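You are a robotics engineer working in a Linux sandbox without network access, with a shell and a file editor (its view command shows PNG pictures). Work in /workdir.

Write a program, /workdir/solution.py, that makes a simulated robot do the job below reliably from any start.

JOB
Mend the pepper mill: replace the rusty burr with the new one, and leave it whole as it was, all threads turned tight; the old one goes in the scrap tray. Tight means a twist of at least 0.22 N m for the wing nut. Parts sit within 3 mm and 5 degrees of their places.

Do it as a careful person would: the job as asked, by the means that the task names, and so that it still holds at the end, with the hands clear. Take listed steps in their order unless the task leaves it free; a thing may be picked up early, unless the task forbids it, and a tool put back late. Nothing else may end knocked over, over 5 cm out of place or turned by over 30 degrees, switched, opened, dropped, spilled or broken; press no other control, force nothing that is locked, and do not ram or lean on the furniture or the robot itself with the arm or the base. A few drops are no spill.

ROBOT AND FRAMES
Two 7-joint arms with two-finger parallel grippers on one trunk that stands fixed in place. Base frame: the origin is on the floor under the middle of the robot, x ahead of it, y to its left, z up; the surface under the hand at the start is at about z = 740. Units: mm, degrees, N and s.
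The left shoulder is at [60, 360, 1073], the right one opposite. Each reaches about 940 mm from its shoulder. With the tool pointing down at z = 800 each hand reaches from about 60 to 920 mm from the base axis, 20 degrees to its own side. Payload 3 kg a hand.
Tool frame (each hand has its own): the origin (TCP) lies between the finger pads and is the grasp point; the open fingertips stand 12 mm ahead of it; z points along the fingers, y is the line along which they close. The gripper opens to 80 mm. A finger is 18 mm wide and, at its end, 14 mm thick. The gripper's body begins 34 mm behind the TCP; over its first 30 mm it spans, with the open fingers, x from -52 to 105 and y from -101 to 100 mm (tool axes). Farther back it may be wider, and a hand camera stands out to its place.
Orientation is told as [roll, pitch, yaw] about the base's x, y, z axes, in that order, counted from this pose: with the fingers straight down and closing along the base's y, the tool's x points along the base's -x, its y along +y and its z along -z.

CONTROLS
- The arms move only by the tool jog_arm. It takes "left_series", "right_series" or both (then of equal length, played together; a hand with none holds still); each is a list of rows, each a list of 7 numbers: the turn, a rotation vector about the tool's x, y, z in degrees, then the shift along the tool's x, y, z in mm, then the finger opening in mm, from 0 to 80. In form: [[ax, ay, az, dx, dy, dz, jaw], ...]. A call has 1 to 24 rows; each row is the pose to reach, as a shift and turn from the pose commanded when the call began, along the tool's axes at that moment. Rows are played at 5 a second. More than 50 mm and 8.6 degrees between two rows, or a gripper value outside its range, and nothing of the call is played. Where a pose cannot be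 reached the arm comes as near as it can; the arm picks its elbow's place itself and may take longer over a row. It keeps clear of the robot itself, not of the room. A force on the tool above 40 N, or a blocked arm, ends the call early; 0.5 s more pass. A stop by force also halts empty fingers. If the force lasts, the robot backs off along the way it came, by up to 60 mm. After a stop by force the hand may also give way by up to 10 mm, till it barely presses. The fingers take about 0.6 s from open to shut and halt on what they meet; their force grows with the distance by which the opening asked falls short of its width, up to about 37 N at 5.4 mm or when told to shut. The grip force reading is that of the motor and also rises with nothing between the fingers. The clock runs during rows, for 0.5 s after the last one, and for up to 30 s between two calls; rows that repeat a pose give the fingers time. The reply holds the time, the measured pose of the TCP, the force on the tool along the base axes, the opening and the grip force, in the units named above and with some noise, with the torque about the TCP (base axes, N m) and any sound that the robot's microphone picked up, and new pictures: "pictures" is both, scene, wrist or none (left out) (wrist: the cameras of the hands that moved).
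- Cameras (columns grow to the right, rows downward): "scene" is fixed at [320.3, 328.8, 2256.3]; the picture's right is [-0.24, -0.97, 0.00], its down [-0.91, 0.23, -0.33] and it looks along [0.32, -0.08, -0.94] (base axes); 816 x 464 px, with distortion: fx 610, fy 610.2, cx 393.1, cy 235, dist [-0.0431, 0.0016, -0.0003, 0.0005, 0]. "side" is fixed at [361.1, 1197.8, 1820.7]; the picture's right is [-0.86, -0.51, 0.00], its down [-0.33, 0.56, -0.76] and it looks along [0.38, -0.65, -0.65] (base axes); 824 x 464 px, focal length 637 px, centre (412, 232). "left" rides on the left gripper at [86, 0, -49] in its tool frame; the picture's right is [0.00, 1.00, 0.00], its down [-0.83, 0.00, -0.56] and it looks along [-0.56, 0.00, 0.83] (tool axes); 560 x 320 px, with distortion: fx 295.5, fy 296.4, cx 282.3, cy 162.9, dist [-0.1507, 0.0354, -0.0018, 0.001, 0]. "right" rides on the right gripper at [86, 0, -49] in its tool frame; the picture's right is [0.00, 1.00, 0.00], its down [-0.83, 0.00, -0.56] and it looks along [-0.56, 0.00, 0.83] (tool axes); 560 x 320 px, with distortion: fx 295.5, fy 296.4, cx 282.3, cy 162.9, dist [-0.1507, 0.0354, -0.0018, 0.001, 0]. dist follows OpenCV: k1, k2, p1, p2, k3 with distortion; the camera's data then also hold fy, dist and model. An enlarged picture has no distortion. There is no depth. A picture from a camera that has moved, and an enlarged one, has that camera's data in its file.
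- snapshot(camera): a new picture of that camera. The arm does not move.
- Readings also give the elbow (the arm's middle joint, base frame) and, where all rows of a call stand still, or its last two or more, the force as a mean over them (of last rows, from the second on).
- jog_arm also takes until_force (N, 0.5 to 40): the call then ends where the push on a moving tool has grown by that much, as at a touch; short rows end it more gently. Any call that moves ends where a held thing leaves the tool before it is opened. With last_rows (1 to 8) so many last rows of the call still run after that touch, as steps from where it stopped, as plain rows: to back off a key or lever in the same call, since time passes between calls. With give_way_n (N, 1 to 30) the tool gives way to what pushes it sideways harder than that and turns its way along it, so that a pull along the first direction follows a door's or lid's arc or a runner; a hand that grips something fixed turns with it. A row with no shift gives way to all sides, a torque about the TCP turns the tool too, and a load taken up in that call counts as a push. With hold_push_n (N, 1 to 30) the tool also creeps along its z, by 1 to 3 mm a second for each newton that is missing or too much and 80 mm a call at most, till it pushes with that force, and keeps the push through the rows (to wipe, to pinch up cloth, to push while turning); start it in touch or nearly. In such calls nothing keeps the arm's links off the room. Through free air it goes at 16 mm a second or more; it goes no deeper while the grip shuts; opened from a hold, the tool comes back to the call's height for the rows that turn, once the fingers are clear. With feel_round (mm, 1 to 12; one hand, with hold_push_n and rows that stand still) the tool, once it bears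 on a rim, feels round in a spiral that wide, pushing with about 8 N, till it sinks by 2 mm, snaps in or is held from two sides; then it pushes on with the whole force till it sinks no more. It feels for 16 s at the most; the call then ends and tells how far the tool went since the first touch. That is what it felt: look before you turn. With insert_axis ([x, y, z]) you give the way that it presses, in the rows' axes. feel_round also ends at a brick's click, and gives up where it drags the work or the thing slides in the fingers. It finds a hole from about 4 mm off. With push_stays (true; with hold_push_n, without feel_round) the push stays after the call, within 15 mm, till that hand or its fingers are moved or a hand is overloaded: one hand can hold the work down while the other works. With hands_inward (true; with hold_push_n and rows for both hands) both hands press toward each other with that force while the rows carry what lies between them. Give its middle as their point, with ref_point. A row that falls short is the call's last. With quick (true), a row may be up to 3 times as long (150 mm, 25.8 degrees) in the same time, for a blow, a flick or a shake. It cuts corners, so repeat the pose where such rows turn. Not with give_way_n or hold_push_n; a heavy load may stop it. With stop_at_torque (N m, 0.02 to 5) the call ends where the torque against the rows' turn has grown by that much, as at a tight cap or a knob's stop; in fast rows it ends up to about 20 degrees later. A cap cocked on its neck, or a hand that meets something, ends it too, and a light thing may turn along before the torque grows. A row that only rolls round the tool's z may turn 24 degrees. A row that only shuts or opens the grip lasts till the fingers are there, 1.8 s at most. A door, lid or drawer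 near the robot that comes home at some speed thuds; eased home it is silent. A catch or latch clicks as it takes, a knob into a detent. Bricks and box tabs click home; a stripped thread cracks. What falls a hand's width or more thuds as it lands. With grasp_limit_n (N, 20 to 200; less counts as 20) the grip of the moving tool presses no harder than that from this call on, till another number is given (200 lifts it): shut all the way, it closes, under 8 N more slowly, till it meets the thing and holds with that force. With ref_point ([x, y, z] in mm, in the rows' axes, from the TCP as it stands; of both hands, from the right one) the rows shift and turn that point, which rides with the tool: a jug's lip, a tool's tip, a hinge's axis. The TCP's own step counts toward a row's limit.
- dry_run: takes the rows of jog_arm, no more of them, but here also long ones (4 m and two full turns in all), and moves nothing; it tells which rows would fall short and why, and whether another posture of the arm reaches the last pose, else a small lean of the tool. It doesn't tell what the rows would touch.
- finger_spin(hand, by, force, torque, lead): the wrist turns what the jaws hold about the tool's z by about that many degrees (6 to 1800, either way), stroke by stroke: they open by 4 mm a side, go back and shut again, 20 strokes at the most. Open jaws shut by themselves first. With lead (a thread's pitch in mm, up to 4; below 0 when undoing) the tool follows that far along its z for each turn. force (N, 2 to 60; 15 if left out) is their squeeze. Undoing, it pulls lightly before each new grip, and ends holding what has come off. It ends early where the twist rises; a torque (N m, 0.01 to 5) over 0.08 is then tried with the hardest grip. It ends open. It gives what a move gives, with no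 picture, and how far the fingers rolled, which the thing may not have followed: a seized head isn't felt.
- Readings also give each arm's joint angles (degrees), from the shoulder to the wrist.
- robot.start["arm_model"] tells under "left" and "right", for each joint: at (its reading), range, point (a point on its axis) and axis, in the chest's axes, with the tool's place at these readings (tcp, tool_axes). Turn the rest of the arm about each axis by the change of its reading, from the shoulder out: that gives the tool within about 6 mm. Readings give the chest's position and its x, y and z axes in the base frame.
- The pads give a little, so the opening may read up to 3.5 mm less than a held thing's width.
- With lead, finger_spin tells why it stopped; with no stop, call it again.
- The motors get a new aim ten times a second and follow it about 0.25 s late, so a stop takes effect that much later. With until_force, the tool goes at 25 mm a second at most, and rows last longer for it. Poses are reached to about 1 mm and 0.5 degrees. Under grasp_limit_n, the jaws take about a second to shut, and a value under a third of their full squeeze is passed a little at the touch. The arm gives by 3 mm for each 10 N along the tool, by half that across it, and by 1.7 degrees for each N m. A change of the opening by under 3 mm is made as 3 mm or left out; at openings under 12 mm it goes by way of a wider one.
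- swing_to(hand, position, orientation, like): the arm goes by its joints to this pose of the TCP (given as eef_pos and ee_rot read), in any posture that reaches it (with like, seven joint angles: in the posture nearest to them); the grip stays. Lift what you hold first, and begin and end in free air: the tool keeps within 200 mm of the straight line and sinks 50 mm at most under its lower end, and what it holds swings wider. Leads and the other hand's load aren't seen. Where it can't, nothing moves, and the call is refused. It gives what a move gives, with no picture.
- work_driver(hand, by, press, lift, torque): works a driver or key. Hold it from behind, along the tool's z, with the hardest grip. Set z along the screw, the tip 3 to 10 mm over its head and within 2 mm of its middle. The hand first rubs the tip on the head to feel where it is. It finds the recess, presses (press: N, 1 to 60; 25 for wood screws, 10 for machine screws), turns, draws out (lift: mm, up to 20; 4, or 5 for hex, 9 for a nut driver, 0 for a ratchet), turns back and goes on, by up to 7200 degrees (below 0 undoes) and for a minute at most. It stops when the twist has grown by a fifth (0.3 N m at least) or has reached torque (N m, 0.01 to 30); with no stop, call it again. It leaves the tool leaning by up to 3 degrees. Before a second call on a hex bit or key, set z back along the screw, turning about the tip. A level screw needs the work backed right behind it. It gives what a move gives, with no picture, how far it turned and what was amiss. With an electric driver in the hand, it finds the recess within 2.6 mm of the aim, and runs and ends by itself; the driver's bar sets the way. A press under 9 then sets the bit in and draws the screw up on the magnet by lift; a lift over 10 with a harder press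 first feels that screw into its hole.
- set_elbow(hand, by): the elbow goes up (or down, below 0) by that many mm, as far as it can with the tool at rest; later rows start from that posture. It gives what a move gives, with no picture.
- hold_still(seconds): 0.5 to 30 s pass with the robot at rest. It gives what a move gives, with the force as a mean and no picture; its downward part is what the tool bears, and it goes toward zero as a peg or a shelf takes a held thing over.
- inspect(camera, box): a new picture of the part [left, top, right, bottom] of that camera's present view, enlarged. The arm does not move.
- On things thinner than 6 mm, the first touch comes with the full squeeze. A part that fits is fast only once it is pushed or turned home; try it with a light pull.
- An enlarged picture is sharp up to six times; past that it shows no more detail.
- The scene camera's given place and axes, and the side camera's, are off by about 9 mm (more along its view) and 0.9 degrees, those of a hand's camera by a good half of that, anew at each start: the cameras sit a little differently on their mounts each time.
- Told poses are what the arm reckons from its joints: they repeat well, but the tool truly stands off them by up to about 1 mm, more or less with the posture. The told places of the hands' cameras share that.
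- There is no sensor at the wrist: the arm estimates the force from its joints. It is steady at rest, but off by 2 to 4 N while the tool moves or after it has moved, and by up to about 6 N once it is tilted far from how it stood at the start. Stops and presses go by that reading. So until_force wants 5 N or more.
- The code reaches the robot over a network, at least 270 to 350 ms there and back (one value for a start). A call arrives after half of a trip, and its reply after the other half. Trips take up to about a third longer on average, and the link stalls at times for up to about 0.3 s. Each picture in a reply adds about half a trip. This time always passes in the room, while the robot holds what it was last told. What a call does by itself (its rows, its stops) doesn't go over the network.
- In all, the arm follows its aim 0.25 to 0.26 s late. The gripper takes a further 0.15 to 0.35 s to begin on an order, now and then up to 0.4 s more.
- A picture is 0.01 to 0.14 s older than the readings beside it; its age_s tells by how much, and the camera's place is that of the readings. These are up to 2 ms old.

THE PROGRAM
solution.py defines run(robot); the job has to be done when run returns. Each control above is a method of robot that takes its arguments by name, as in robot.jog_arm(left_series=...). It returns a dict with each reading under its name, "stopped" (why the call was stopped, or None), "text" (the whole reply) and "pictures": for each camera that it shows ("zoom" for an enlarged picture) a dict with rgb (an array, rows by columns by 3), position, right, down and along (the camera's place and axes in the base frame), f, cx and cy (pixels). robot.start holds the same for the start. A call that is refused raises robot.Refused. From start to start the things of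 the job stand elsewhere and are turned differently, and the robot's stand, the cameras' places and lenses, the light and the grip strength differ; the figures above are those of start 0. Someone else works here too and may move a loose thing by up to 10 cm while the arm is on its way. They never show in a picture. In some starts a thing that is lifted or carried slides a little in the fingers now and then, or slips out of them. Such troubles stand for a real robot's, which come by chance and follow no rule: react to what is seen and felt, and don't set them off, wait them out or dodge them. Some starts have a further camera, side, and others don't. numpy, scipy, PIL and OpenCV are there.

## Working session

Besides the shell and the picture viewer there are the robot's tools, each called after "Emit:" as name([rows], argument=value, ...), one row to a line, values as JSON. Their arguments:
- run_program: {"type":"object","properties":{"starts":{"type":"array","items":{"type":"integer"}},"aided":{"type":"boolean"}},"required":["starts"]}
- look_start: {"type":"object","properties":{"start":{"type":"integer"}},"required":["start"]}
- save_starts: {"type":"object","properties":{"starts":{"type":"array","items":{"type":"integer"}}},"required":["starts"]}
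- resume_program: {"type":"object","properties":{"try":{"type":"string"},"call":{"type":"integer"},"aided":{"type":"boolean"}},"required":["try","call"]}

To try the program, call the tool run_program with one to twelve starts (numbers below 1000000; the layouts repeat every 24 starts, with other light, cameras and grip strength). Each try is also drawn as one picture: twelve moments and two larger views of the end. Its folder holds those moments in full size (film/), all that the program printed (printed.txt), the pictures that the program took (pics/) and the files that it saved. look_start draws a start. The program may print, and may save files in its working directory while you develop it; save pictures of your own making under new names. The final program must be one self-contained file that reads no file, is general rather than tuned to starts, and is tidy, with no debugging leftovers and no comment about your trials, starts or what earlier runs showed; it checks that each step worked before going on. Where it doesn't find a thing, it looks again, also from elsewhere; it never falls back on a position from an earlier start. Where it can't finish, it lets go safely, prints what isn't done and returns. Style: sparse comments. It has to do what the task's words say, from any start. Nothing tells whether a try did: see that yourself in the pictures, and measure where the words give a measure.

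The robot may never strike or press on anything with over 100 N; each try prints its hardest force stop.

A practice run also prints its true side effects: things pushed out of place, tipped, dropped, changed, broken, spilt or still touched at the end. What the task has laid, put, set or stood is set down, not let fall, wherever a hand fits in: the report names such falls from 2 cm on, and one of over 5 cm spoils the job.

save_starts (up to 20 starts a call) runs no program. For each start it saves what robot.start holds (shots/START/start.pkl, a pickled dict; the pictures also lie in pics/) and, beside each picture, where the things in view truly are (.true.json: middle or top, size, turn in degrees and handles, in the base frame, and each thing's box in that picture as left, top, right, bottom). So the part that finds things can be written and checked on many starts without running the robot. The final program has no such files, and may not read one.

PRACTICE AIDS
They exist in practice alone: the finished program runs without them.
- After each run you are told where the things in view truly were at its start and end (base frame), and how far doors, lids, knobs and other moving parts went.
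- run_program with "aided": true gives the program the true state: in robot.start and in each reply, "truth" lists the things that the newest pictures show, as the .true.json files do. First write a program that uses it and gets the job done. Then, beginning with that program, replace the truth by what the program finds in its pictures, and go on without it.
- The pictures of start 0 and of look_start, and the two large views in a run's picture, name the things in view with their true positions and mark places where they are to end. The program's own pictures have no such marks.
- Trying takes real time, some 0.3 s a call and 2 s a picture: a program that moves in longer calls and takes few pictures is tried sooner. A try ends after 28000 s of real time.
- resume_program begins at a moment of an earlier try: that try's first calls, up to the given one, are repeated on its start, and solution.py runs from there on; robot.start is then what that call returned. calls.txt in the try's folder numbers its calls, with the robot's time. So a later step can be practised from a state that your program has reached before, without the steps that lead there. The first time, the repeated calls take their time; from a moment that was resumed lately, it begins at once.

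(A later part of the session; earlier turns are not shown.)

```bash
cd /workdir && cut -c1-220 runs/059_start2010/log.txt | grep -v "undo\|^ *[0-9]* *[0-9.]* do \|TW" | head -120
```

```text
   0    0.0 ===== 0 find the mill, the tray and the new burr
   3    5.4       truth burr (669.0, -46.0, 813.0) -98.00 0 (745.0, 881.0)
   3    5.4       truth green hopper (800.0, 120.0, 840.0) -90.00 0 (808.0, 872.0)
   3    5.4       truth red bridge (800.0, 120.0, 883.0) -90.00 0 (872.0, 894.0)
   3    5.4       truth crank (833.0, 101.0, 927.0) -30.00 3 (908.0, 947.0)
   3    5.4       truth wing nut (800.0, 180.0, 892.0) -90.00 0 (882.0, 903.0)
   3    5.4       truth wing nut (800.0, 60.0, 892.0) -90.00 0 (882.0, 903.0)
   3    5.4       truth rusty burr (800.0, 120.0, 861.0) -90.00 0 (793.0, 929.0)
   5   12.5       truth spindle block (669.0, -46.0, 750.0) -98.00 0 (740.0, 760.0)
   5   12.5       truth spindle block (950.0, -60.0, 750.0) -90.00 0 (740.0, 760.0)
   7   16.4       truth scrap tray (820.0, -195.0, 754.0) -90.00 0 (740.0, 768.0)
  17   40.3 mill [799.1 120.2 739.3 | 0.0 0.0 90.4] 0.72
  17   40.3 first crank [799.0 120.1 911.5 | 0.6 2.9 -29.5] 0.92
  17   40.3 first wing nut [798.8 180.2 881.1 | -0.1 -0.5 -89.6] 0.73
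  17   40.3 first wing nut [799.6 60.0 880.9 | 0.1 0.4 -89.1] 0.72
  24   63.2 right camera [4.3 0.2 -3.6 | -0.7 -0.2 -0.4] 0.64
  26   68.9 tray [819.5 -194.7 740.0 | 0.0 0.0 0.4] 0.75 0.84
  29   79.0 block [950.0 -56.9 740.0 | 0.0 0.0 0.2] 0.91 0.78 0.77
  29   79.0 block [669.1 -44.7 740.0 | 0.0 0.0 82.2] 0.86 0.61 0.07
  29   79.0 ===== 1 take off the crank
  31   84.5 place for crank [666.0 552.2 739.3 | 0.0 0.0 28.2]
  31   84.5 grip crank [799.1 120.2 910.3 | 0.0 0.0 -29.5] 11.81
  34   94.3 sighted crank [798.4 120.6 910.3 | 0.0 0.0 -29.6] 0.84 [799.1 120.2 910.3 | 0.0 0.0 -29.5]
  40  104.8 clasp crank 23.90 T[798.3 120.4 923.8 | 0.1 0.2 150.3] T[798.4 120.6 923.8 | 0.0 0.0 150.4]
  41  106.5 way crank [798. 120. 958.] [790. 149. 958.] [763. 236. 943.] [666. 552. 823.]
  44  113.7       truth crank (702.0, 572.0, 796.0) 28.00 3 (776.0, 815.0)
  44  113.7       truth rusty burr (799.0, 120.0, 861.0) -90.00 0 (793.0, 929.0)
  44  113.7 hold crank T[1.5 -0.8 12.2 | -1.5 3.4 179.2] 0.99 [1.5 0.7 -12.2 | 1.4 3.3 0.8] [0.2 -0.2 -13.4 | -0.1 -0.2 0.0]
  47  119.5 set down crank 0.89
  50  124.0 ===== 2 take off the first wing nut
  53  132.9       truth crank (700.0, 570.0, 757.0) 27.00 0 (740.0, 774.0)
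  53  132.9 place for wing nut [639.1 470.2 739.3 | 0.0 0.0 20.8]
  53  132.9 grip wing nut [798.6 180.2 881.3 | 0.0 0.0 -89.6] 10.19
  55  138.4 sighted wing nut [799.1 180.2 881.3 | 0.0 0.0 -89.6] 0.68 [798.6 180.2 881.3 | 0.0 0.0 -89.6]
  60  148.0 clasp wing nut 15.60 T[799.6 179.6 897.5 | 0.1 0.1 -89.6] T[799.1 180.2 897.3 | 0.0 0.0 -89.6]
  86  233.7 way wing nut [799. 180. 943.] [789. 200. 943.] [778. 219. 943.] [639. 470. 823.]
  89  239.9       truth wing nut (640.0, 471.0, 790.0) -2.00 0 (779.0, 800.0)
  89  239.9 hold wing nut T[0.6 -0.1 13.8 | -0.0 1.7 0.0] 0.59 [0.6 0.1 -13.8 | 0.1 1.5 180.0] [-0.0 0.1 -13.2 | 0.1 -0.2 180.0]
  92  245.7 set down wing nut 0.39
  95  250.2 ===== 3 take off the second wing nut
  97  254.6       truth wing nut (641.0, 471.0, 750.0) -2.00 0 (740.0, 761.0)
  97  254.6 place for wing nut [639.1 390.2 739.3 | 0.0 0.0 13.0]
  97  254.6 grip wing nut [799.6 60.2 881.3 | 0.0 0.0 -89.1] 10.12
  99  259.9 sighted wing nut [798.9 60.6 881.3 | 0.0 0.0 -88.7] 0.58 [799.6 60.2 881.3 | 0.0 0.0 -89.1]
 105  271.1 clasp wing nut 15.60 T[799.3 60.4 897.1 | -0.3 0.2 -88.6] T[798.9 60.6 897.3 | 0.0 0.0 -88.7]
 131  357.4 way wing nut [799.  60. 943.] [788.  82. 958.] [778. 104. 958.] [767. 126. 958.] [756. 148. 958.] [724. 214. 928.] [639. 390. 823.]
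 134  365.0       truth wing nut (640.0, 391.0, 790.0) 7.00 0 (779.0, 800.0)
 134  365.0 hold wing nut T[-0.0 -0.1 13.9 | 0.1 0.6 2.0] 0.93 [-0.0 0.1 -13.9 | -0.1 0.5 178.0] [-0.1 -0.1 -13.5 | 0.1 -0.1 -180.0]
 137  370.9 set down wing nut 0.28
 140  375.4 ===== 4 take off the bridge
 142  379.9       truth wing nut (640.0, 391.0, 750.0) 9.00 0 (740.0, 761.0)
 142  379.9 place for bridge [629.1 250.2 739.3 | 0.0 0.0 -90.9]
 142  379.9 grip bridge [799.1 120.2 871.3 | 0.0 0.0 -89.6] 2.00
 144  384.9 sighted bridge [799.2 121.3 871.3 | 0.0 0.0 -89.5] 0.81 [799.1 120.2 871.3 | 0.0 0.0 -89.6]
 150  395.6 clasp bridge 23.80 T[799.0 121.3 896.1 | 0.1 -0.2 -89.2] T[799.2 121.3 896.3 | 0.0 0.0 -89.5]
 151  398.2 way bridge [799. 121. 970.] [787. 129. 970.] [776. 138. 969.] [765. 147. 969.] [674. 216. 894.] [629. 250. 834.]
 154  404.9       truth red bridge (630.0, 249.0, 790.0) -92.00 0 (779.0, 802.0)
 154  404.9 hold bridge T[-1.0 -0.4 24.1 | 0.7 0.4 0.3] 0.99 [-1.0 0.4 -24.1 | -0.6 0.4 179.7] [-0.1 -0.0 -25.2 | 0.1 0.0 180.0]
 157  410.8 set down bridge 1.87
 160  415.2 ===== 5 take off the hopper
 162  420.9       truth red bridge (630.0, 250.0, 751.0) -91.00 0 (740.0, 762.0)
 162  420.9 place for hopper [779.1 305.2 739.3 | 0.0 0.0 -75.5]
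 162  420.9 grip hopper [799.1 120.2 807.3 | 0.0 0.0 -89.6] 5.90
 165  428.7 sighted hopper [798.4 119.4 807.3 | 0.0 0.0 -89.6] 0.42 [799.1 120.2 807.3 | 0.0 0.0 -89.6]
 169  436.9 clasp hopper 7.20 T[754.2 120.3 863.7 | 27.0 -41.8 -107.9] T[754.3 120.1 863.9 | 27.2 -41.6 -108.4]
 170  441.2 way hopper [ 754.  120. 1001.] [ 747.  190. 1001.] [742. 237. 986.] [736. 295. 866.]
 173  447.7       truth green hopper (780.0, 306.0, 813.0) -76.00 2 (779.0, 846.0)
 173  447.7 hold hopper T[46.8 23.1 49.8 | 19.1 44.3 -0.2] 0.65 [12.9 -43.6 -56.1 | 1.1 -0.6 -161.0] [13.5 -42.7 -56.1 | 0.3 -0.1 -160.8]
 176  453.6 set down hopper 0.06
 179  458.1 ===== 6 clear the base
 179  458.1 ===== 7 lay the rusty burr in the tray
 179  458.1 grip rusty burr [799.1 120.2 792.3 | 0.0 0.0 5.4] 13.12
 184  472.7       truth green hopper (781.0, 306.0, 772.0) -76.00 0 (740.0, 804.0)
 184  472.7 sighted rusty burr [799.4 121.8 792.3 | 0.0 0.0 5.4] 0.81 [799.1 120.2 792.3 | 0.0 0.0 5.4]
 190  483.5 clasp rusty burr 11.60 T[797.4 120.4 857.5 | -0.2 -60.0 5.4] T[796.8 121.6 856.8 | 0.0 -60.0 5.4]
 195  497.3       truth rusty burr (759.0, -196.0, 931.0) 90.00 93 (907.0, 955.0)
 195  497.3 tray again [820.2 -195.7 740.0 | 0.0 0.0 0.7] 0.86
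 200  508.1 tray touch -3.80
 204  513.7       truth rusty burr (820.0, -200.0, 757.0) 92.00 97 (722.0, 791.0)
 204  513.7 sighted rusty burr T[888.8 -194.6 760.2 | 1.6 -86.8 -178.2] 0.17 T[888.3 -194.5 760.2 | 0.0 -86.8 -179.1]
 213  536.8 examine rusty burr T[887.2 -201.2 763.9 | -81.0 35.1 -86.0] 0.70 0.88 [ 832.5 -200.4  759. ] 97.33 741.24
 213  536.8 ===== 8 put in the new burr
 213  536.8 grip new burr [669.1 -44.7 745.0 | 0.0 0.0 -22.8] 30.00
 216  552.7 sighted block [669.7 -48.6 740.0 | 0.0 0.0 82.6] 0.90
 216  552.7 grip new burr [669.7 -48.6 745.0 | 0.0 0.0 -22.4] 30.00
 218  555.2 sighted block [669.8 -48.7 740.0 | 0.0 0.0 82.7] 0.95
 224  565.9 clasp new burr 11.80 T[669.6 -48.7 848.9 | 0.0 -24.8 -22.5] T[669.8 -48.7 849.0 | -0.0 -25.0 -22.3]
 225  567.5 mount new burr [799.1 120.2 792.3 | 0.0 0.0 -9.6] 12.86
 225  567.5 way new burr [669. -50. 913.] [ 756.   64. 1033.] [ 765.   75. 1033.] [ 773.   86. 1033.] [ 782.   98. 1033.] [ 790.  109. 1033.] [799. 120. 944.]
 228  575.0       truth burr (798.0, 122.0, 909.0) -86.00 0 (841.0, 977.0)
 228  575.0 hold new burr T[43.2 -0.2 92.1 | -0.0 25.0 0.0] 0.59 [0.4 0.2 -101.8 | 0.0 0.1 -180.0] [0.4 -0.1 -104.1 | 0.0 0.1 -180.0]
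 231  581.9 gauge 2.69
 238  593.6 insert new burr 0.40 [0. 0. 0.] 0
 243  603.0       truth burr (800.0, 120.0, 861.0) -87.00 0 (793.0, 929.0)
 245  607.7 seated new burr [799.3 119.9 792.8 | 0.0 -0.0 -9.4] 0.65 [0.2 -0.3 0.5 | 0.0 -0.0 0.2]
 245  607.7 ===== 9 put on the hopper
 245  607.7 grip hopper [778.6 304.7 739.3 | 0.0 0.0 -75.6] 21.48
 248  615.2 sighted hopper [782.0 300.7 739.3 | 0.0 0.0 -75.6] 0.28 [778.6 304.7 739.3 | 0.0 0.0 -75.6]
 257  636.0 examine hopper [779.7 304.7 742.9 | 0.7 0.9 95.3] 0.89 0.92 [799.6 306.  752.8] 1.15 742.36
 257  636.0 grip hopper [779.7 304.7 742.9 | -0.9 -0.7 -69.7] 24.80
 259  645.1 sighted hopper [780.2 303.4 742.2 | -1.1 0.1 -70.3] 0.72 [779.7 304.7 742.9 | -0.9 -0.7 -69.7]
 265  655.6 clasp hopper 6.70 T[739.9 290.3 800.4 | 26.1 -41.9 -88.2] T[739.3 289.7 799.6 | 25.8 -41.8 -88.2]
 266  657.2 mount hopper [799.1 120.2 807.3 | -0.0 0.0 -89.6] 5.90
 266  657.2 way hopper [740. 290. 868.] [745. 233. 987.] [ 749.  188. 1002.] [ 750.  177. 1002.] [ 751.  166. 1001.] [ 752.  155. 1001.] [ 753.  143. 1001.] [ 754.  132. 1001.] [ 755.  121. 1001.]
 270  666.5       truth green hopper (800.0, 119.0, 972.0) -100.00 1 (938.0, 1005.0)
 270  666.5 hold hopper T[46.6 21.4 50.1 | 20.8 45.0 1.2] 0.84 [11.7 -41.9 -57.0 | 0.0 0.3 -162.0] [13.5 -42.0 -56.7 | -0.1 0.1 -161.2]
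 277  681.6       truth green hopper (800.0, 120.0, 840.0) -99.00 0 (808.0, 873.0)
 277  681.6 hold hopper T[43.7 23.1 47.7 | 20.4 44.4 1.4] 0.29 [11.0 -42.3 -53.0 | 0.3 -0.7 -162.3] [11.1 -41.8 -57.1 | -0.0 -0.3 -162.3]
 277  681.6 insert hopper 3.61 [0. 0. 0.] 0
 282  688.6 insert hopper 6.42 [1.2 0.6 0. ] 0
 287  695.7 insert hopper 3.32 [0.1 1.3 0. ] 0
 292  704.8       truth green hopper (800.0, 120.0, 840.0) -100.00 0 (808.0, 872.0)
 294  709.5 seated hopper [799.2 119.8 810.6 | -0.1 0.1 -89.2] 0.90 [0.4 0.1 3.4 | -0.1 0.1 0.3]
 299  724.3 seated hopper [799.2 120.0 810.8 | -0.1 0.4 -89.1] 0.92 [0.2 0.1 3.5 | -0.1 0.4 0.5]
 299  724.3 grip hopper [799.2 120.0 810.8 | -0.1 0.4 -89.1] 5.33
 301  730.5 sighted hopper [798.6 120.6 810.8 | -0.1 0.4 -89.1] 0.36 [799.2 120.0 810.8 | -0.1 0.4 -89.1]
 307  741.2 clasp hopper 6.70 T[754.6 121.5 867.7 | 26.7 -41.2 -107.9] T[754.5 120.6 867.5 | 26.9 -41.3 -107.8]
 308  745.4 mount hopper [799.1 120.2 807.3 | -0.0 0.0 -89.6] 5.90
 310  747.5       truth green hopper (800.0, 118.0, 972.0) -100.00 0 (940.0, 1005.0)
 310  747.5 hold hopper T[45.5 21.8 51.4 | 19.6 42.8 -0.0] 0.83 [10.4 -42.9 -57.0 | 0.4 -1.9 -161.9] [13.6 -41.8 -56.4 | 0.0 0.1 -161.1]
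```

```bash
cd /workdir && cut -c1-220 runs/059_start2009/log.txt | grep -v "undo\|^ *[0-9]* *[0-9.]* do \|TW" | head -150
```

```text
   0    0.0 ===== 0 find the mill, the tray and the new burr
   3    5.1       truth burr (666.0, 15.0, 813.0) -66.00 0 (745.0, 881.0)
   3    5.1       truth green hopper (800.0, 120.0, 840.0) -90.00 0 (808.0, 872.0)
   3    5.1       truth red bridge (800.0, 120.0, 883.0) -90.00 0 (872.0, 894.0)
   3    5.1       truth crank (833.0, 101.0, 927.0) -30.00 3 (908.0, 947.0)
   3    5.1       truth wing nut (800.0, 180.0, 892.0) -90.00 0 (882.0, 903.0)
   3    5.1       truth wing nut (800.0, 60.0, 892.0) -90.00 0 (882.0, 903.0)
   3    5.1       truth rusty burr (800.0, 120.0, 861.0) -90.00 0 (793.0, 929.0)
   5   11.2       truth spindle block (666.0, 15.0, 750.0) -66.00 0 (740.0, 760.0)
   5   11.2       truth spindle block (950.0, -60.0, 750.0) -90.00 0 (740.0, 760.0)
   7   15.7       truth scrap tray (820.0, -195.0, 754.0) -90.00 0 (740.0, 768.0)
  17   39.2 mill [800.1 120.8 739.6 | 0.0 0.0 90.0] 0.74
  17   39.2 first crank [800.0 120.8 912.0 | 0.3 3.1 -29.9] 0.92
  17   39.2 first wing nut [800.2 181.0 881.4 | -0.1 0.4 -90.0] 0.79
  17   39.2 first wing nut [800.1 60.7 881.1 | -0.1 0.3 -90.0] 0.75
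  24   60.9 right camera [7.3 4.6 0.7 | 0.5 -0.3 -0.3] 0.65
  26   66.5 tray [817.9 -195.0 740.0 | 0.0 0.0 -0.3] 0.77 0.86
  29   76.2 block [948.6 -58.7 740.0 | 0.0 0.0 -0.2] 0.94 0.80 0.82
  29   76.2 block [665.6 16.1 740.0 | 0.0 0.0 24.6] 0.86 0.60 0.04
  29   76.2 ===== 1 take off the crank
  31   81.3 place for crank [667.0 552.8 739.6 | 0.0 0.0 28.2]
  31   81.3 grip crank [800.1 120.8 910.6 | 0.0 0.0 -29.9] 11.81
  34   91.1 sighted crank [799.0 121.0 910.6 | 0.0 0.0 -29.8] 0.97 [800.1 120.8 910.6 | 0.0 0.0 -29.9]
  39  100.2 clasp crank 23.80 T[798.8 121.4 923.8 | 0.1 -0.1 150.1] T[799.0 121.0 924.1 | 0.0 0.0 150.2]
  40  101.8 way crank [799. 122. 958.] [790. 150. 958.] [764. 237. 943.] [667. 553. 823.]
  43  108.8       truth crank (703.0, 571.0, 796.0) 28.00 3 (777.0, 816.0)
  43  108.8       truth rusty burr (799.0, 120.0, 861.0) -91.00 0 (793.0, 929.0)
  43  108.8 hold crank T[1.4 0.3 11.7 | 0.2 3.0 -179.2] 0.98 [1.4 -0.3 -11.7 | -0.2 3.2 -0.8] [0.0 -0.1 -13.6 | 0.0 0.1 0.0]
  46  114.5 set down crank 0.74
  49  118.8 ===== 2 take off the first wing nut
  52  127.6       truth crank (700.0, 571.0, 757.0) 28.00 0 (740.0, 774.0)
  52  127.6 place for wing nut [640.1 470.8 739.6 | 0.0 0.0 20.8]
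  52  127.6 grip wing nut [800.1 180.8 881.6 | 0.0 0.0 -90.0] 10.20
  54  133.2 sighted wing nut [800.3 181.0 881.6 | 0.0 0.0 -90.7] 0.78 [800.1 180.8 881.6 | 0.0 0.0 -90.0]
  60  144.3 clasp wing nut 15.40 T[799.9 180.8 897.0 | -0.0 -0.1 -90.5] T[800.3 181.0 897.6 | 0.0 0.0 -90.7]
  86  229.5 way wing nut [800. 181. 943.] [789. 201. 943.] [779. 220. 943.] [640. 471. 823.]
  89  235.6       truth wing nut (642.0, 471.0, 790.0) 24.00 0 (780.0, 801.0)
  89  235.6 hold wing nut T[-0.2 0.2 12.2 | -0.4 0.3 0.0] 0.95 [-0.2 -0.2 -12.2 | 0.6 0.3 -180.0] [-0.1 -0.0 -13.2 | 0.2 0.0 180.0]
  92  241.2 set down wing nut 1.20
  95  245.6 ===== 3 take off the second wing nut
  97  249.8       truth wing nut (641.0, 471.0, 750.0) 24.00 0 (740.0, 761.0)
  97  249.8 place for wing nut [640.1 390.8 739.6 | 0.0 0.0 13.0]
  97  249.8 grip wing nut [800.1 60.8 881.6 | 0.0 0.0 -90.0] 10.20
  99  255.0 sighted wing nut [800.3 61.5 881.6 | 0.0 0.0 -90.3] 0.59 [800.1 60.8 881.6 | 0.0 0.0 -90.0]
 105  265.5 clasp wing nut 15.40 T[800.1 61.9 897.1 | -0.1 0.0 -90.2] T[800.3 61.5 897.6 | 0.0 0.0 -90.3]
 131  350.9 way wing nut [800.  62. 943.] [790.  84. 958.] [779. 106. 958.] [769. 128. 958.] [758. 149. 958.] [726. 215. 928.] [640. 391. 823.]
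 134  358.3       truth wing nut (643.0, 391.0, 790.0) -10.00 0 (779.0, 800.0)
 134  358.3 hold wing nut T[0.1 -0.3 12.4 | -0.3 0.3 0.0] 0.79 [0.1 0.3 -12.4 | 0.2 0.5 180.0] [0.0 0.5 -13.1 | -0.1 0.1 -180.0]
 137  363.7 set down wing nut 1.44
 140  368.1 ===== 4 take off the bridge
 142  372.5       truth wing nut (642.0, 392.0, 750.0) -9.00 0 (740.0, 761.0)
 142  372.5 place for bridge [630.1 250.8 739.6 | 0.0 0.0 -90.8]
 142  372.5 grip bridge [800.1 120.8 871.6 | 0.0 0.0 -90.0] 2.00
 144  377.3 sighted bridge [800.1 120.8 871.6 | 0.0 0.0 -90.0] 0.91 [800.1 120.8 871.6 | 0.0 0.0 -90.0]
 150  388.8 clasp bridge 23.80 T[799.8 120.9 896.2 | -0.2 -0.0 -90.3] T[800.1 120.8 896.6 | 0.0 0.0 -90.0]
 151  391.4 way bridge [800. 121. 970.] [789. 129. 970.] [777. 138. 970.] [766. 147. 970.] [675. 216. 895.] [630. 251. 835.]
 154  398.0       truth red bridge (630.0, 250.0, 788.0) -89.00 0 (777.0, 799.0)
 154  398.0 hold bridge T[0.2 0.2 27.7 | 0.0 0.5 -1.5] 0.98 [0.2 -0.2 -27.7 | -0.0 0.4 -178.5] [0.2 -0.2 -25.0 | 0.1 -0.1 180.0]
 157  403.4 set down bridge 2.96
 160  407.8 ===== 5 take off the hopper
 162  413.4       truth red bridge (630.0, 250.0, 751.0) -86.00 0 (740.0, 762.0)
 162  413.4 place for hopper [780.1 305.8 739.6 | 0.0 0.0 -75.4]
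 162  413.4 grip hopper [800.1 120.8 807.6 | 0.0 0.0 -90.0] 5.90
 165  421.0 sighted hopper [800.0 120.5 807.6 | 0.0 0.0 -90.0] 0.69 [800.1 120.8 807.6 | 0.0 0.0 -90.0]
 169  429.0 clasp hopper 7.30 T[755.3 121.4 864.1 | 27.4 -41.9 -108.4] T[755.8 121.5 864.2 | 27.2 -41.6 -108.9]
 170  433.2 way hopper [ 756.  121. 1001.] [ 755.  133. 1001.] [ 753.  145. 1001.] [ 752.  156. 1001.] [ 751.  168. 1001.] [ 750.  179. 1001.] [ 748.  191. 1001.] [743. 238. 986.] [737. 296. 866.]
 173  441.4       truth green hopper (781.0, 304.0, 812.0) -78.00 1 (779.0, 846.0)
 173  441.4 hold hopper T[45.8 23.6 49.5 | 19.3 43.9 0.4] 0.64 [12.3 -43.5 -55.4 | 0.9 -0.7 -161.9] [13.5 -42.3 -56.7 | -0.1 0.2 -161.3]
 176  446.9 set down hopper 0.86
 179  451.4 ===== 6 clear the base
 179  451.4 ===== 7 lay the rusty burr in the tray
 179  451.4 grip rusty burr [800.1 120.8 792.6 | 0.0 0.0 5.0] 13.12
 184  465.6       truth green hopper (781.0, 305.0, 772.0) -78.00 0 (740.0, 804.0)
 184  465.6 sighted rusty burr [795.1 119.6 792.6 | 0.0 0.0 5.0] 0.65 [800.1 120.8 792.6 | 0.0 0.0 5.0]
 184  465.6 grip rusty burr [795.1 119.6 792.6 | 0.0 0.0 10.0] 12.12
 186  468.1 sighted rusty burr [794.6 119.2 792.6 | 0.0 0.0 10.0] 0.72 [795.1 119.6 792.6 | 0.0 0.0 10.0]
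 192  478.9 clasp rusty burr 11.50 T[791.9 118.7 857.5 | -0.1 -59.9 10.0] T[792.1 118.8 857.1 | -0.0 -60.0 10.0]
 197  492.3       truth rusty burr (757.0, -194.0, 925.0) 91.00 93 (899.0, 952.0)
 197  492.3 tray again [818.2 -194.6 740.0 | 0.0 0.0 -0.3] 0.77
 202  502.4 tray touch 1.70
 206  507.9       truth rusty burr (819.0, -194.0, 757.0) 91.00 97 (727.0, 787.0)
 206  507.9 sighted rusty burr T[883.0 -193.9 768.4 | -5.8 -83.7 -174.6] 0.99 T[886.3 -194.7 765.8 | -4.3 -86.7 -176.0]
 206  507.9 ===== 8 put in the new burr
 206  507.9 grip new burr [665.6 16.1 745.0 | 0.0 0.0 -20.4] 30.00
 210  522.3 sighted block [667.5 15.1 740.0 | 0.0 0.0 24.6] 0.92
 215  531.3 clasp new burr 11.50 T[667.5 15.1 849.6 | -0.1 -25.2 -20.2] T[667.5 15.1 849.0 | -0.0 -25.0 -20.4]
 216  532.9 mount new burr [800.1 120.8 792.6 | 0.0 0.0 -10.0] 12.86
 216  532.9 way new burr [667.  15. 914.] [ 765.   93. 1034.] [ 773.  100. 1034.] [ 782.  107. 1034.] [800. 121. 945.]
 219  539.4       truth burr (799.0, 122.0, 908.0) -55.00 0 (840.0, 976.0)
 219  539.4 hold new burr T[43.3 0.3 93.3 | -0.0 24.9 -0.0] 0.82 [-0.2 -0.3 -102.8 | 0.0 -0.1 180.0] [-0.3 -0.1 -104.0 | 0.0 -0.1 180.0]
 222  545.7 gauge 2.58
 229  557.0 insert new burr 0.00 [0. 0. 0.] 0
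 234  566.9       truth burr (800.0, 120.0, 861.0) -56.00 0 (793.0, 929.0)
 236  571.4 seated new burr [800.4 120.8 792.7 | 0.0 -0.1 -10.0] 0.75 [0.2 0.0 0.1 | 0.0 -0.1 -0.0]
 236  571.4 ===== 9 put on the hopper
 236  571.4 grip hopper [780.7 305.5 739.6 | 0.0 0.0 -75.6] 21.48
 239  579.0 sighted hopper [784.0 302.0 739.6 | 0.0 0.0 -75.6] 0.35 [780.7 305.5 739.6 | 0.0 0.0 -75.6]
 248  600.4 examine hopper [782.1 305.1 742.0 | -0.0 -0.0 -23.3] 0.90 0.96 [801.7 303.6 752.7] 0.01 741.95
 248  600.4 grip hopper [782.1 305.1 739.6 | 0.0 0.0 -83.3] 21.48
 250  610.0 sighted hopper [783.5 301.5 739.6 | 0.0 0.0 -83.3] 0.28 [782.1 305.1 739.6 | 0.0 0.0 -83.3]
 253  616.9 clasp hopper 7.30 T[738.5 300.5 797.7 | 27.8 -41.2 -102.7] T[738.1 300.9 796.2 | 27.2 -41.6 -102.2]
 254  618.4 mount hopper [800.1 120.8 807.6 | 0.0 0.0 -90.0] 5.90
 254  618.4 way hopper [738. 300. 867.] [744. 241. 987.] [ 749.  193. 1002.] [ 756.  122. 1001.]
 257  625.4       truth green hopper (798.0, 123.0, 973.0) -80.00 3 (937.0, 1008.0)
 257  625.4 hold hopper T[48.5 19.6 47.2 | 19.6 45.2 -4.1] 0.82 [14.3 -39.2 -56.8 | -2.4 -1.0 -158.1] [13.0 -42.1 -56.0 | 0.2 -0.2 -161.0]
 263  639.4 insert hopper 2.60 [0. 0. 0.] 0
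 268  648.1       truth green hopper (800.0, 120.0, 840.0) -83.00 0 (808.0, 872.0)
 270  652.7 seated hopper [800.1 120.9 810.5 | -0.4 0.3 -89.6] 0.97 [-0.0 -0.1 2.9 | -0.4 0.3 0.4]
 270  652.7 ===== 10 put on the bridge
 270  652.7 grip bridge [630.0 250.7 739.6 | 0.0 0.0 -91.0] 28.22
 272  658.5 sighted bridge [631.2 250.4 739.6 | 0.0 0.0 -86.2] 0.85 [630.0 250.7 739.6 | 0.0 0.0 -91.0]
 278  668.8 clasp bridge 23.80 T[631.1 250.1 765.0 | -0.2 0.0 -86.4] T[631.2 250.4 764.6 | 0.0 0.0 -86.2]
 279  670.5 mount bridge [800.1 120.8 871.6 | 0.0 0.0 -90.0] 2.00
 279  670.5 way bridge [632. 250. 835.] [676. 216. 895.] [766. 147. 970.] [778. 138. 970.] [789. 129. 970.] [800. 121. 970.]
 282  677.6       truth red bridge (800.0, 122.0, 951.0) -90.00 0 (939.0, 962.0)
 282  677.6 hold bridge T[0.2 0.4 22.6 | -0.6 -0.7 -0.0] 0.95 [0.2 -0.5 -22.6 | 0.8 -0.7 -180.0] [0.1 -0.0 -25.2 | 0.1 0.0 180.0]
 288  689.1 insert bridge 3.21 [0. 0. 0.] 0
 293  695.5       truth red bridge (800.0, 121.0, 883.0) -90.00 0 (872.0, 894.0)
 295  700.1 seated bridge [800.7 121.0 874.0 | -0.5 0.1 -90.1] 0.89 [-0.2 0.6 2.4 | -0.5 0.1 -0.1]
 295  700.1 ===== 11 screw on the first wing nut
 295  700.1 grip wing nut [639.8 391.1 739.6 | 0.0 0.0 13.2] 26.70
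 297  705.4 sighted wing nut [643.6 392.0 739.6 | 0.0 0.0 13.2] 0.45 [639.8 391.1 739.6 | 0.0 0.0 13.2]
 303  715.6 clasp wing nut 15.40 T[644.1 391.8 753.3 | -0.1 -0.1 13.2] T[643.6 392.0 752.9 | 0.0 0.0 13.2]
 304  717.1 mount wing nut [800.1 60.8 881.6 | 0.0 0.0 78.0] 0
 304  717.1 way wing nut [644. 392. 823.] [727. 215. 928.] [758. 149. 958.] [769. 127. 958.] [779. 105. 958.] [790.  83. 958.] [800.  61. 943.]
 307  725.1       truth wing nut (799.0, 59.0, 915.0) 55.00 1 (904.0, 926.0)
 307  725.1 hold wing nut T[-0.3 -0.1 13.1 | 0.1 -0.3 0.0] 0.86 [-0.3 0.1 -13.1 | -0.4 -0.3 180.0] [-0.3 0.1 -13.3 | -0.3 0.1 180.0]
 312  733.0 insert wing nut 8.78 [0. 0. 0.] 0
 358  873.1       truth green hopper (800.0, 119.0, 841.0) -83.00 1 (807.0, 874.0)
 358  873.1       truth red bridge (801.0, 119.0, 883.0) -90.00 1 (871.0, 896.0)
 358  873.1       truth wing nut (641.0, 471.0, 750.0) 24.00 0 (740.0, 761.0)
 358  873.1       truth wing nut (800.0, 60.0, 892.0) -179.00 0 (881.0, 902.0)
 360  875.0       truth green hopper (800.0, 120.0, 841.0) -83.00 1 (807.0, 874.0)
 360  875.0       truth wing nut (800.0, 60.0, 892.0) 177.00 0 (881.0, 902.0)
 362  876.8       truth wing nut (800.0, 60.0, 892.0) 174.00 0 (881.0, 902.0)
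 364  878.7       truth green hopper (800.0, 120.0, 840.0) -83.00 1 (807.0, 874.0)
 364  878.7       truth wing nut (641.0, 471.0, 750.0) 24.00 0 (740.0, 761.0)
 364  878.7       truth wing nut (800.0, 60.0, 892.0) 170.00 0 (881.0, 902.0)
 366  880.5       truth green hopper (800.0, 120.0, 840.0) -83.00 1 (807.0, 873.0)
 366  880.5       truth wing nut (800.0, 60.0, 892.0) 166.00 0 (881.0, 902.0)
 368  882.3       truth green hopper (800.0, 120.0, 840.0) -83.00 1 (807.0, 874.0)
 368  882.3       truth wing nut (800.0, 60.0, 892.0) 163.00 0 (881.0, 902.0)
 370  884.2       truth wing nut (641.0, 471.0, 750.0) 24.00 0 (740.0, 761.0)
 370  884.2       truth wing nut (800.0, 60.0, 892.0) 159.00 0 (881.0, 902.0)
 372  886.1       truth green hopper (800.0, 120.0, 840.0) -83.00 1 (807.0, 873.0)
 372  886.1       truth wing nut (800.0, 60.0, 892.0) 155.00 0 (881.0, 902.0)
 374  887.9       truth wing nut (800.0, 60.0, 892.0) 152.00 0 (881.0, 902.0)
 376  889.8       truth wing nut (641.0, 471.0, 750.0) 24.00 0 (740.0, 761.0)
 376  889.8       truth wing nut (800.0, 60.0, 892.0) 148.00 1 (881.0, 902.0)
 378  891.6       truth wing nut (800.0, 60.0, 892.0) 144.00 1 (881.0, 902.0)
```

```bash
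cd /workdir && grep -h "seated hopper\|seated bridge" runs/057_start*/log.txt runs/056_start*/log.txt runs/051_start*/log.txt | awk '{print $3,$4,$(NF-6),$(NF-5),$(NF-4)}' | tr '\n' ';'; echo; ls runs/059_start2010/pics | grep png | tr '\n' ' '; echo; cat dev/src/30_arm.py
```

```text
seated hopper [-0.2 -0.2 0.3;seated bridge [0.7 0.2 -0.2;seated hopper [0.2 -0.3 0.1;seated bridge [0.6 0.2 -0.2;seated hopper [0.1 0.1 -0.2;seated bridge [-0.1 -0.6 -0.8;seated hopper [0.1 0.1 0.7;seated bridge [0.5 0.2 0.6;seated hopper [0.3 -0.2 -0.2;seated bridge [0.5 -0.3 -0.8;seated hopper [-2.0 -0.1 -1.5;seated bridge [-1.2 0.3 -1.7;seated hopper [-0.1 -0.0 0.6;seated bridge [0.5 -0.2 0.3;seated hopper [-0.3 0.4 0.2;seated bridge [-0.3 -0.6 0.1;seated hopper [-0.0 0.3 0.3;seated bridge [0.1 0.6 -0.0;seated hopper [-0.8 0.1 -0.2;seated bridge [0.2 0.2 -0.6;seated hopper [0.2 -0.2 0.3;seated bridge [-0.2 0.5 0.4;seated hopper [0.4 -0.0 -0.5;seated bridge [-0.1 -0.0 -1.0;seated hopper [0.1 -0.1 0.6;seated bridge [0.1 -0.6 0.4;seated hopper [0.1 -0.3 0.2;seated bridge [0.6 -0.4 -0.2;seated hopper [0.1 0.1 0.3;seated bridge [0.1 0.3 0.3;seated hopper [0.0 -0.4 0.7;seated bridge [-0.1 0.5 0.2;seated hopper [0.2 -0.2 0.4;seated bridge [-0.6 0.1 0.0;seated hopper [0.4 -0.2 -0.1;seated bridge [0.7 0.2 -0.6;seated hopper [-0.3 0.4 1.8;seated bridge [0.0 0.5 1.5;seated hopper [0.6 0.0 -1.1;seated bridge [0.2 0.1 -1.2;seated hopper [0.0 -0.4 -1.2;seated bridge [-0.0 -0.2 -2.1;seated hopper [-0.3 -0.3 0.7;seated bridge [0.1 0.4 -0.2;seated hopper [-0.0 -0.4 0.3;seated bridge [0.3 0.3 -0.2;seated hopper [-0.3 -0.3 0.4;seated bridge [0.2 -0.6 -0.2;seated hopper [0.1 -0.2 0.9;seated bridge [0.2 0.2 0.4;seated hopper [0.0 -0.0 -0.6;seated bridge [-0.2 -0.0 -1.2;seated hopper [0.3 0.6 0.5;seated bridge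 [0.8 0.5 0.2;seated hopper [0.1 -0.0 0.3;seated bridge [-0.7 0.3 0.0;seated hopper [-0.5 -0.1 -1.6;seated bridge [-0.1 0.2 -2.1;
000_left.png 000_right.png 000_scene.png 000_side.png 004_scene.png 006_left.png 009_left.png 012_left.png 014_left.png 017_left.png 020_left.png 022_left.png 027_right.png 030_right.png 033_right.png 036_right.png 040_left.png 043_left.png 048_left.png 061_left.png 072_left.png 075_left.png 118_left.png 127_left.png 129_left.png 170_left.png 179_left.png 181_left.png 192_left.png 201_left.png 204_left.png 213_left.png 225_right.png 237_right.png 246_right.png 249_right.png 252_right.png 254_right.png 256_right.png 260_left.png 262_left.png 272_left.png 288_left.png 290_left.png 294_left.png 297_left.png 299_left.png 301_left.png 303_left.png 305_left.png 317_left.png 324_left.png 340_left.png 342_left.png 344_left.png 348_left.png 350_left.png 359_left.png 367_left.png 387_left.png 389_left.png 392_left.png 395_left.png 397_left.png 406_left.png 418_left.png 420_left.png 422_left.png 425_left.png 427_left.png 437_left.png 448_left.png 450_left.png 452_left.png 456_left.png 458_left.png 467_left.png 479_left.png 481_left.png 483_left.png 486_left.png 488_left.png 497_left.png 509_left.png 511_left.png 513_left.png 516_left.png 518_left.png 528_left.png 539_left.png 541_left.png 543_left.png 546_left.png 548_left.png 558_left.png 569_left.png 571_left.png 573_left.png 576_left.png 579_scene.png 

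# ---------------------------------------------------------------- arms

class Slipped(Trouble):
    """The held part is no longer in the fingers."""


class Blocked(Trouble):
    """The hand did not get to where it was sent."""


class Arm:
    def __init__(self, robot, side):
        self.robot, self.side, self.reply = robot, side, robot.start
        self.sign = 1 if side == "left" else -1
        model = robot.start["arm_model"][side]
        self.shoulder = np.add(robot.start["chest position"], model["point"][0])
        self.easy_joints = [float(angle) for angle in model["at"]]
        self.jaw, self.holding = 80.0, False
        self.fix, self.tint = np.eye(4), None

    def read(self, name):
        return np.array(self.reply[f"{self.side}_{name}"], float)

    @property
    def pose(self):
        roll, pitch, yaw = self.read("ee_rot")
        return tool_at(self.read("eef_pos"), yaw, pitch, roll)

    @property
    def at(self):
        return self.read("eef_pos")

    @property
    def gap(self):
        return float(self.read("finger_gap"))

    @property
    def yaw(self):
        return self.angles(self.pose)[2]

    @property
    def twist(self):
        return self.read("wrist_torque")[2]

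    def bearing(self, point):
        return heading(np.asarray(point)[:2] - self.shoulder[:2])

    def angles(self, pose):
        """Roll, pitch and yaw, with the yaw unwound as the last joint's range requires."""
        roll, pitch, yaw = Rotation.from_matrix(pose[:3, :3] @ DOWN).as_euler("xyz", degrees=True)
        return np.array([roll, pitch, nearest(yaw, self.bearing(pose[:3, 3]) - 45 * self.sign)])

    def wrist(self, pose):
        """The flange and the middle of the wrist at a tool pose, counted from the shoulder."""
        axis = pose[:3, 2]
        flange = pose[:3, 3] - 207 * axis - self.shoulder
        across = flange - (flange @ axis) * axis
        return flange, flange - 88 * across / np.linalg.norm(across)

    def posture(self, pose):
        """The reach that is left over (mm) and the bend of the wrist (joint 6), the elbow being up."""
        axis, (flange, wrist) = pose[:3, 2], self.wrist(pose)
        span = np.linalg.norm(wrist)
        slope = np.arccos(min((393 ** 2 + span ** 2 - 327 ** 2) / (2 * 393 * span), 1)) - np.arcsin(wrist[2] / span)
        lean = np.arctan2(axis @ unit(heading(flange)), -axis[2])
        return 719 - span, 78 - np.degrees(slope + lean)

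    def forearm_clearance(self, pose, obstacles):
        """The wrist and the forearm's side bar, taken as balls, against the table and the obstacles' corners."""
        flange, wrist = self.wrist(pose)
        aside = self.sign * np.cross(pose[:3, 2], flange - wrist) / 88
        back = 0.3 * UP - wrist / np.linalg.norm(wrist)
        bar = [wrist + 85 * aside + k * back for k in (0, 50, 100)]
        balls = self.shoulder + np.array([flange, wrist, wrist + 45 * aside, *bar])
        corners = np.concatenate([apply(place, corners_of(solids)) for solids, place in obstacles])
        return min(np.linalg.norm(corners[:, None] - balls, axis=2).min(), balls[:, 2].min() - TABLE) - 55

    def reaches(self, pose):
        spare, bend = self.posture(pose)
        turn = self.sign * (self.angles(pose)[2] - self.bearing(pose[:3, 3]))
        return spare > 3 and bend > -30 and -197 < turn < 112 and apart(pose[:3, 3], self.shoulder) > 280

    def drawn_in(self, pose, spare=5.0):
        """The pose, drawn toward the shoulder as far as the arm's reach demands."""
        for _ in range(5):
            lack = min(spare - self.posture(pose)[0], apart(pose[:3, 3], self.shoulder) - 400)
            if lack > 0:
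                pose = frame(-lack * unit(self.bearing(pose[:3, 3]))) @ pose
        return pose

    def play(self, rows, **options):
        rows = [[float(value) for value in row] for row in rows]
        self.reply = self.robot.jog_arm(**{f"{self.side}_series": rows}, **options)
        self.jaw = rows[-1][6]
        stopped = self.reply["stopped"]
        if self.holding and self.jaw == 0:
            if stopped and "left the tool" in stopped:
                self.reply = self.robot.hold_still(seconds=0.8)
            if self.gap < 1.5:
                self.holding = False
                raise Slipped("a part slipped from the fingers")
        return stopped

    def shift(self, by, turn=0.0, pace=30.0, spin=8.0, rest=0, **options):
        """Go on from the commanded pose by a shift in base axes and a roll, counted as seen from above."""
        step = np.concatenate([-turn * UP, self.pose[:3, :3].T @ np.asarray(by, float)])
        count = int(np.ceil(max(np.linalg.norm(by) / pace, abs(turn) / spin, 1)))
        rows = [[*step * min(k + 1, count) / count, self.jaw] for k in range(min(count + rest, 24))]
        return self.play(rows, **options)

    def between(self, start, goal, share):
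        roll, pitch, yaw = (1 - share) * self.angles(start) + share * self.angles(goal)
        return tool_at((1 - share) * start[:3, 3] + share * goal[:3, 3], yaw, pitch, roll)

    def course(self, start, goal, pace):
        """The way between two poses, straight where the reach allows, in legs of rows that ease in and out."""
        def along(share):
            return self.drawn_in(self.between(start, goal, share), spare)

        turn, spare = self.angles(goal) - self.angles(start), min(5, self.posture(start)[0], self.posture(goal)[0])
        length = 20 * np.linalg.norm(np.diff([along(k / 20)[:3, 3] for k in range(21)], axis=0), axis=1).max()
        span = max(length / pace, np.hypot(abs(turn[0]) + abs(turn[2]), turn[1]) / 7.8)
        legs = int(span // 20) + 1
        speeds = np.ones(max(int(np.ceil(span / legs + (span > 1))), 1))
        speeds[[0, -1]] = 0.5
        return [[along((leg + share) / legs) for share in np.cumsum(speeds) / speeds.sum()] for leg in range(legs)]

    def move(self, goal, jaw=None, pace=42.0, rest=0, via=(), **options):
        """Go to a pose by way of others. Returns why the move was stopped, if it was."""
        stops = [self.pose, *via, goal]
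        legs = [leg for start, end in zip(stops, stops[1:]) for leg in self.course(start, end, pace)]
        stopped = None
        while legs and not stopped:
            poses = legs.pop(0)
            while legs and len(poses) + len(legs[0]) < 23:
                poses = poses + poses[-1:] + legs.pop(0)
            steps = inverse(self.pose) @ np.array(poses + poses[-1:] * rest)
            turns = Rotation.from_matrix(steps[:, :3, :3]).as_rotvec(degrees=True)
            rows = [[*turn, *step[:3, 3], self.jaw if jaw is None else jaw] for turn, step in zip(turns, steps)]
            stopped = self.play(rows, **options) or (None if self.near(poses[-1], 7, 3) else "the hand fell short")
        return stopped

    def near(self, goal, distance, angle):
        error = inverse(goal) @ self.pose
        turn = np.degrees(Rotation.from_matrix(error[:3, :3]).magnitude())
        return np.linalg.norm(error[:3, 3]) < distance and turn < angle

    def over(self, goal):
        return self.near(raised(goal, self.at[2] - goal[2, 3]), 25, 20)

    def go(self, goal, jaw=None, height=0.0):
        """Move through free air, crossing over at a given height or higher, and make sure of arriving."""
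        for attempt in range(4):
            if attempt == 2:
                self.unwind()
                height = max(height, ALOFT + 40)
            ends = () if self.over(goal) else (self.pose, goal)
            via = [self.drawn_in(raised(end, height - end[2, 3])) for end in ends if end[2, 3] < height - 5]
            stopped = self.move(goal, jaw, via=via)
            if self.near(goal, 5, 3):
                return
            if stopped and "short" not in stopped:
                raise Blocked(f"the {self.side} hand was stopped on its way: {stopped}")
        raise Blocked(f"the {self.side} hand cannot get to {goal[:3, 3].round()}")

    def unwind(self):
        """Take up the easiest posture again, high over the table, when joints have run into their ends."""
        aloft = tool_at(self.shoulder + (620, 0, 10), 0)
        self.move(self.drawn_in(raised(self.pose, aloft[2, 3] - self.at[2])))
        if self.at[2] > ALOFT - 10:
            self.move(aloft)
        note("UNWIND", self.pose, self.read("joint angles"))  #DEV
        if self.at[2] > aloft[2, 3] - 30:
            with suppress(self.robot.Refused):
                self.reply = self.robot.swing_to(hand=self.side, position=aloft[:3, 3].tolist(),
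                                                 orientation=[0.0, 0.0, 0.0], like=self.easy_joints)

    def settle(self, goal):
        for _ in range(3):
            if not self.near(goal, 0.45, 0.25):
                self.move(goal, rest=1)

    def lower(self, goal, force=6.0):
        """Go down toward a pose till something is felt. Returns the height left."""
        for _ in range(6):
            level = self.at[2]
            stopped = self.move(goal, pace=2.5 if level - goal[2, 3] < 45 else 4.5, until_force=force)
            if not stopped or level - self.at[2] < 1.5:
                break
        return self.at[2] - goal[2, 3]

    def back_off(self):
        self.shift(-35 * self.pose[:3, 2], pace=8)
        self.shift(25 * UP)

    def set_jaw(self, opening):
        self.holding = False
        self.play([[0, 0, 0, 0, 0, 0, opening]] * 2)

    def clasp(self, low, high):
        """Shut the fingers and tell whether they hold something of the expected width."""
        self.set_jaw(0.0)
        self.holding = low < self.gap < high
        return self.holding

    def look(self):
        self.play([[0, 0, 0, 0, 0, 0, self.jaw]], pictures="wrist")
        view = View(self.reply["pictures"][self.side], self.fix, self.tint)
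        view.fingers = [(fingers(self.gap), self.pose)]
        return view

    def aimed_at(self, point, yaw, pitch, distance):
        """The tool pose from which the hand's camera has a point in the middle of its picture."""
        sight = np.array([86.0, 0.0, -49.0]) + distance * np.array([-0.56, 0.0, 0.83])
        return self.drawn_in(tool_at(point - tool_at((0, 0, 0), yaw, pitch)[:3, :3] @ sight, yaw, pitch))
```

```bash
cd /workdir && cat > /tmp/cmp.py <<'EOF'
import sys, cv2, numpy as np, json
P='runs/059_start2010/pics/'
names=['181_left','260_left','288_left','290_left','294_left','305_left','350_left', '397_left']
out=[]
for n in names:
    im=cv2.imread(P+n+'.png')[235:320,170:400]
    im=cv2.resize(im,None,fx=3,fy=3,interpolation=cv2.INTER_CUBIC)
    for x in range(0,im.shape[1],60): im[:,x]=(0,255,255)
    for y in range(0,im.shape[0],60): im[y,:]=(0,255,255)
    cv2.putText(im,n,(5,20),0,0.7,(0,0,255),2)
    out.append(im)
cv2.imwrite('/tmp/c.png',np.vstack([np.hstack(out[i:i+2]) for i in range(0,len(out),2)]))
EOF
python /tmp/cmp.py; cat runs/059_start2010/pics/181_left.json; echo; cat runs/059_start2010/pics/305_left.json; echo; head -c 1500 runs/059_start2010/trace.txt
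```

```text
{"position": [797.8, 205.9, 1004.7], "right": [1.0, 0.0082, -0.0029], "down": [0.0085, -0.8261, 0.5633], "along": [0.0022, -0.5633, -0.8262], "f": 295.5, "cx": 282.3, "cy": 162.9, "fy": 296.4, "dist": [-0.1507, 0.0354, -0.0018, 0.001, 0], "model": "radial", "age_s": 0.054}
{"position": [697.0, 404.3, 823.0], "right": [0.8841, 0.3325, 0.3283], "down": [-0.2412, -0.2769, 0.9301], "along": [0.4001, -0.9016, -0.1646], "f": 295.5, "cx": 282.3, "cy": 162.9, "fy": 296.4, "dist": [-0.1507, 0.0354, -0.0018, 0.001, 0], "model": "radial", "age_s": 0.048}
1 2.8 jog_arm r [379.9, -500.4, 1097.8] [0.1, -0.1, 0.0] F[0.3, 1.0, -1.0] T[0.03, -0.01, 0.11] gap 80.0  J[-6, -39, -16, 149, -10, 68, -14]
2 5.4 jog_arm l [379.7, 500.4, 1098.0] [0.0, 0.2, -0.2] F[0.8, -1.4, -1.6] T[0.17, -0.1, -0.12] gap 80.0  J[-4, -39, -17, 149, -11, 69, -14]
3 5.4 snapshot l None None FNone TNone gap None  J[]
4 10.7 jog_arm l [725.7, 131.2, 1069.7] [0.2, -0.2, 0.6] F[-1.2, -0.1, -0.8] T[0.07, -0.29, -0.04] gap 80.0  J[16, 29, 4, 78, -2, 73, 21]
5 12.5 jog_arm l [725.7, 131.2, 1069.7] [0.2, -0.2, 0.6] F[-1.2, -0.2, -0.8] T[0.09, -0.29, -0.04] gap 80.0  J[16, 29, 4, 78, -2, 73, 21]
6 15.3 jog_arm l [657.7, 123.8, 984.0] [-0.5, -34.9, 0.8] F[0.5, -0.6, 0.5] T[0.06, -0.1, -0.07] gap 80.0  J[30, 14, -12, 124, -45, 12, 62]
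7 16.4 jog_arm l [657.8, 124.0, 984.1] [-0.5, -34.9, 0.9] F[0.7, -0.4, 0.4] T[0.05, -0.08, -0.09] gap 80.0  J[30, 14, -12, 124, -45, 12, 62]
8 20.6 jog_arm l [792.7, 108.2, 989.1] [0.1, -0.2, 90.0] F[-1.7, 0.0, -1.8] T[0.01, -0.32, -0.05] gap 80.0  J[23, 50, -8, 55, 6, 76, 107]
9 21.6 jog_arm l [792.7, 108.2, 989.1] [0.1, -0.2, 89.9] F[-1.8, -0.2, -1.8] T[0.03, -0.33, -0.03] gap 80.0  J[23, 50, -8, 55, 6, 76, 107]
10 25.2 jog_arm l [775.3, 125.3, 989.3] [0.0, 0.0, 0.3] F[-0.9, -1.2, -2.4] T[0.07, -0.29, -0.04] gap 80.0  J[14, 43, 6, 67, -4, 70, 20]
11 26.3 jog_arm l [775.1, 125.1, 989.2] [0.0, 0.0, 0.5] F[-0.8, -1.0, -2.4] T[0.05, -0.28, -0.04] gap 80.0  J[14, 43, 6, 67, -4, 70, 21]
12 29.9 jog_arm l [793.6, 143.5, 989.9] [0.2, 0.1, -90.0]
```

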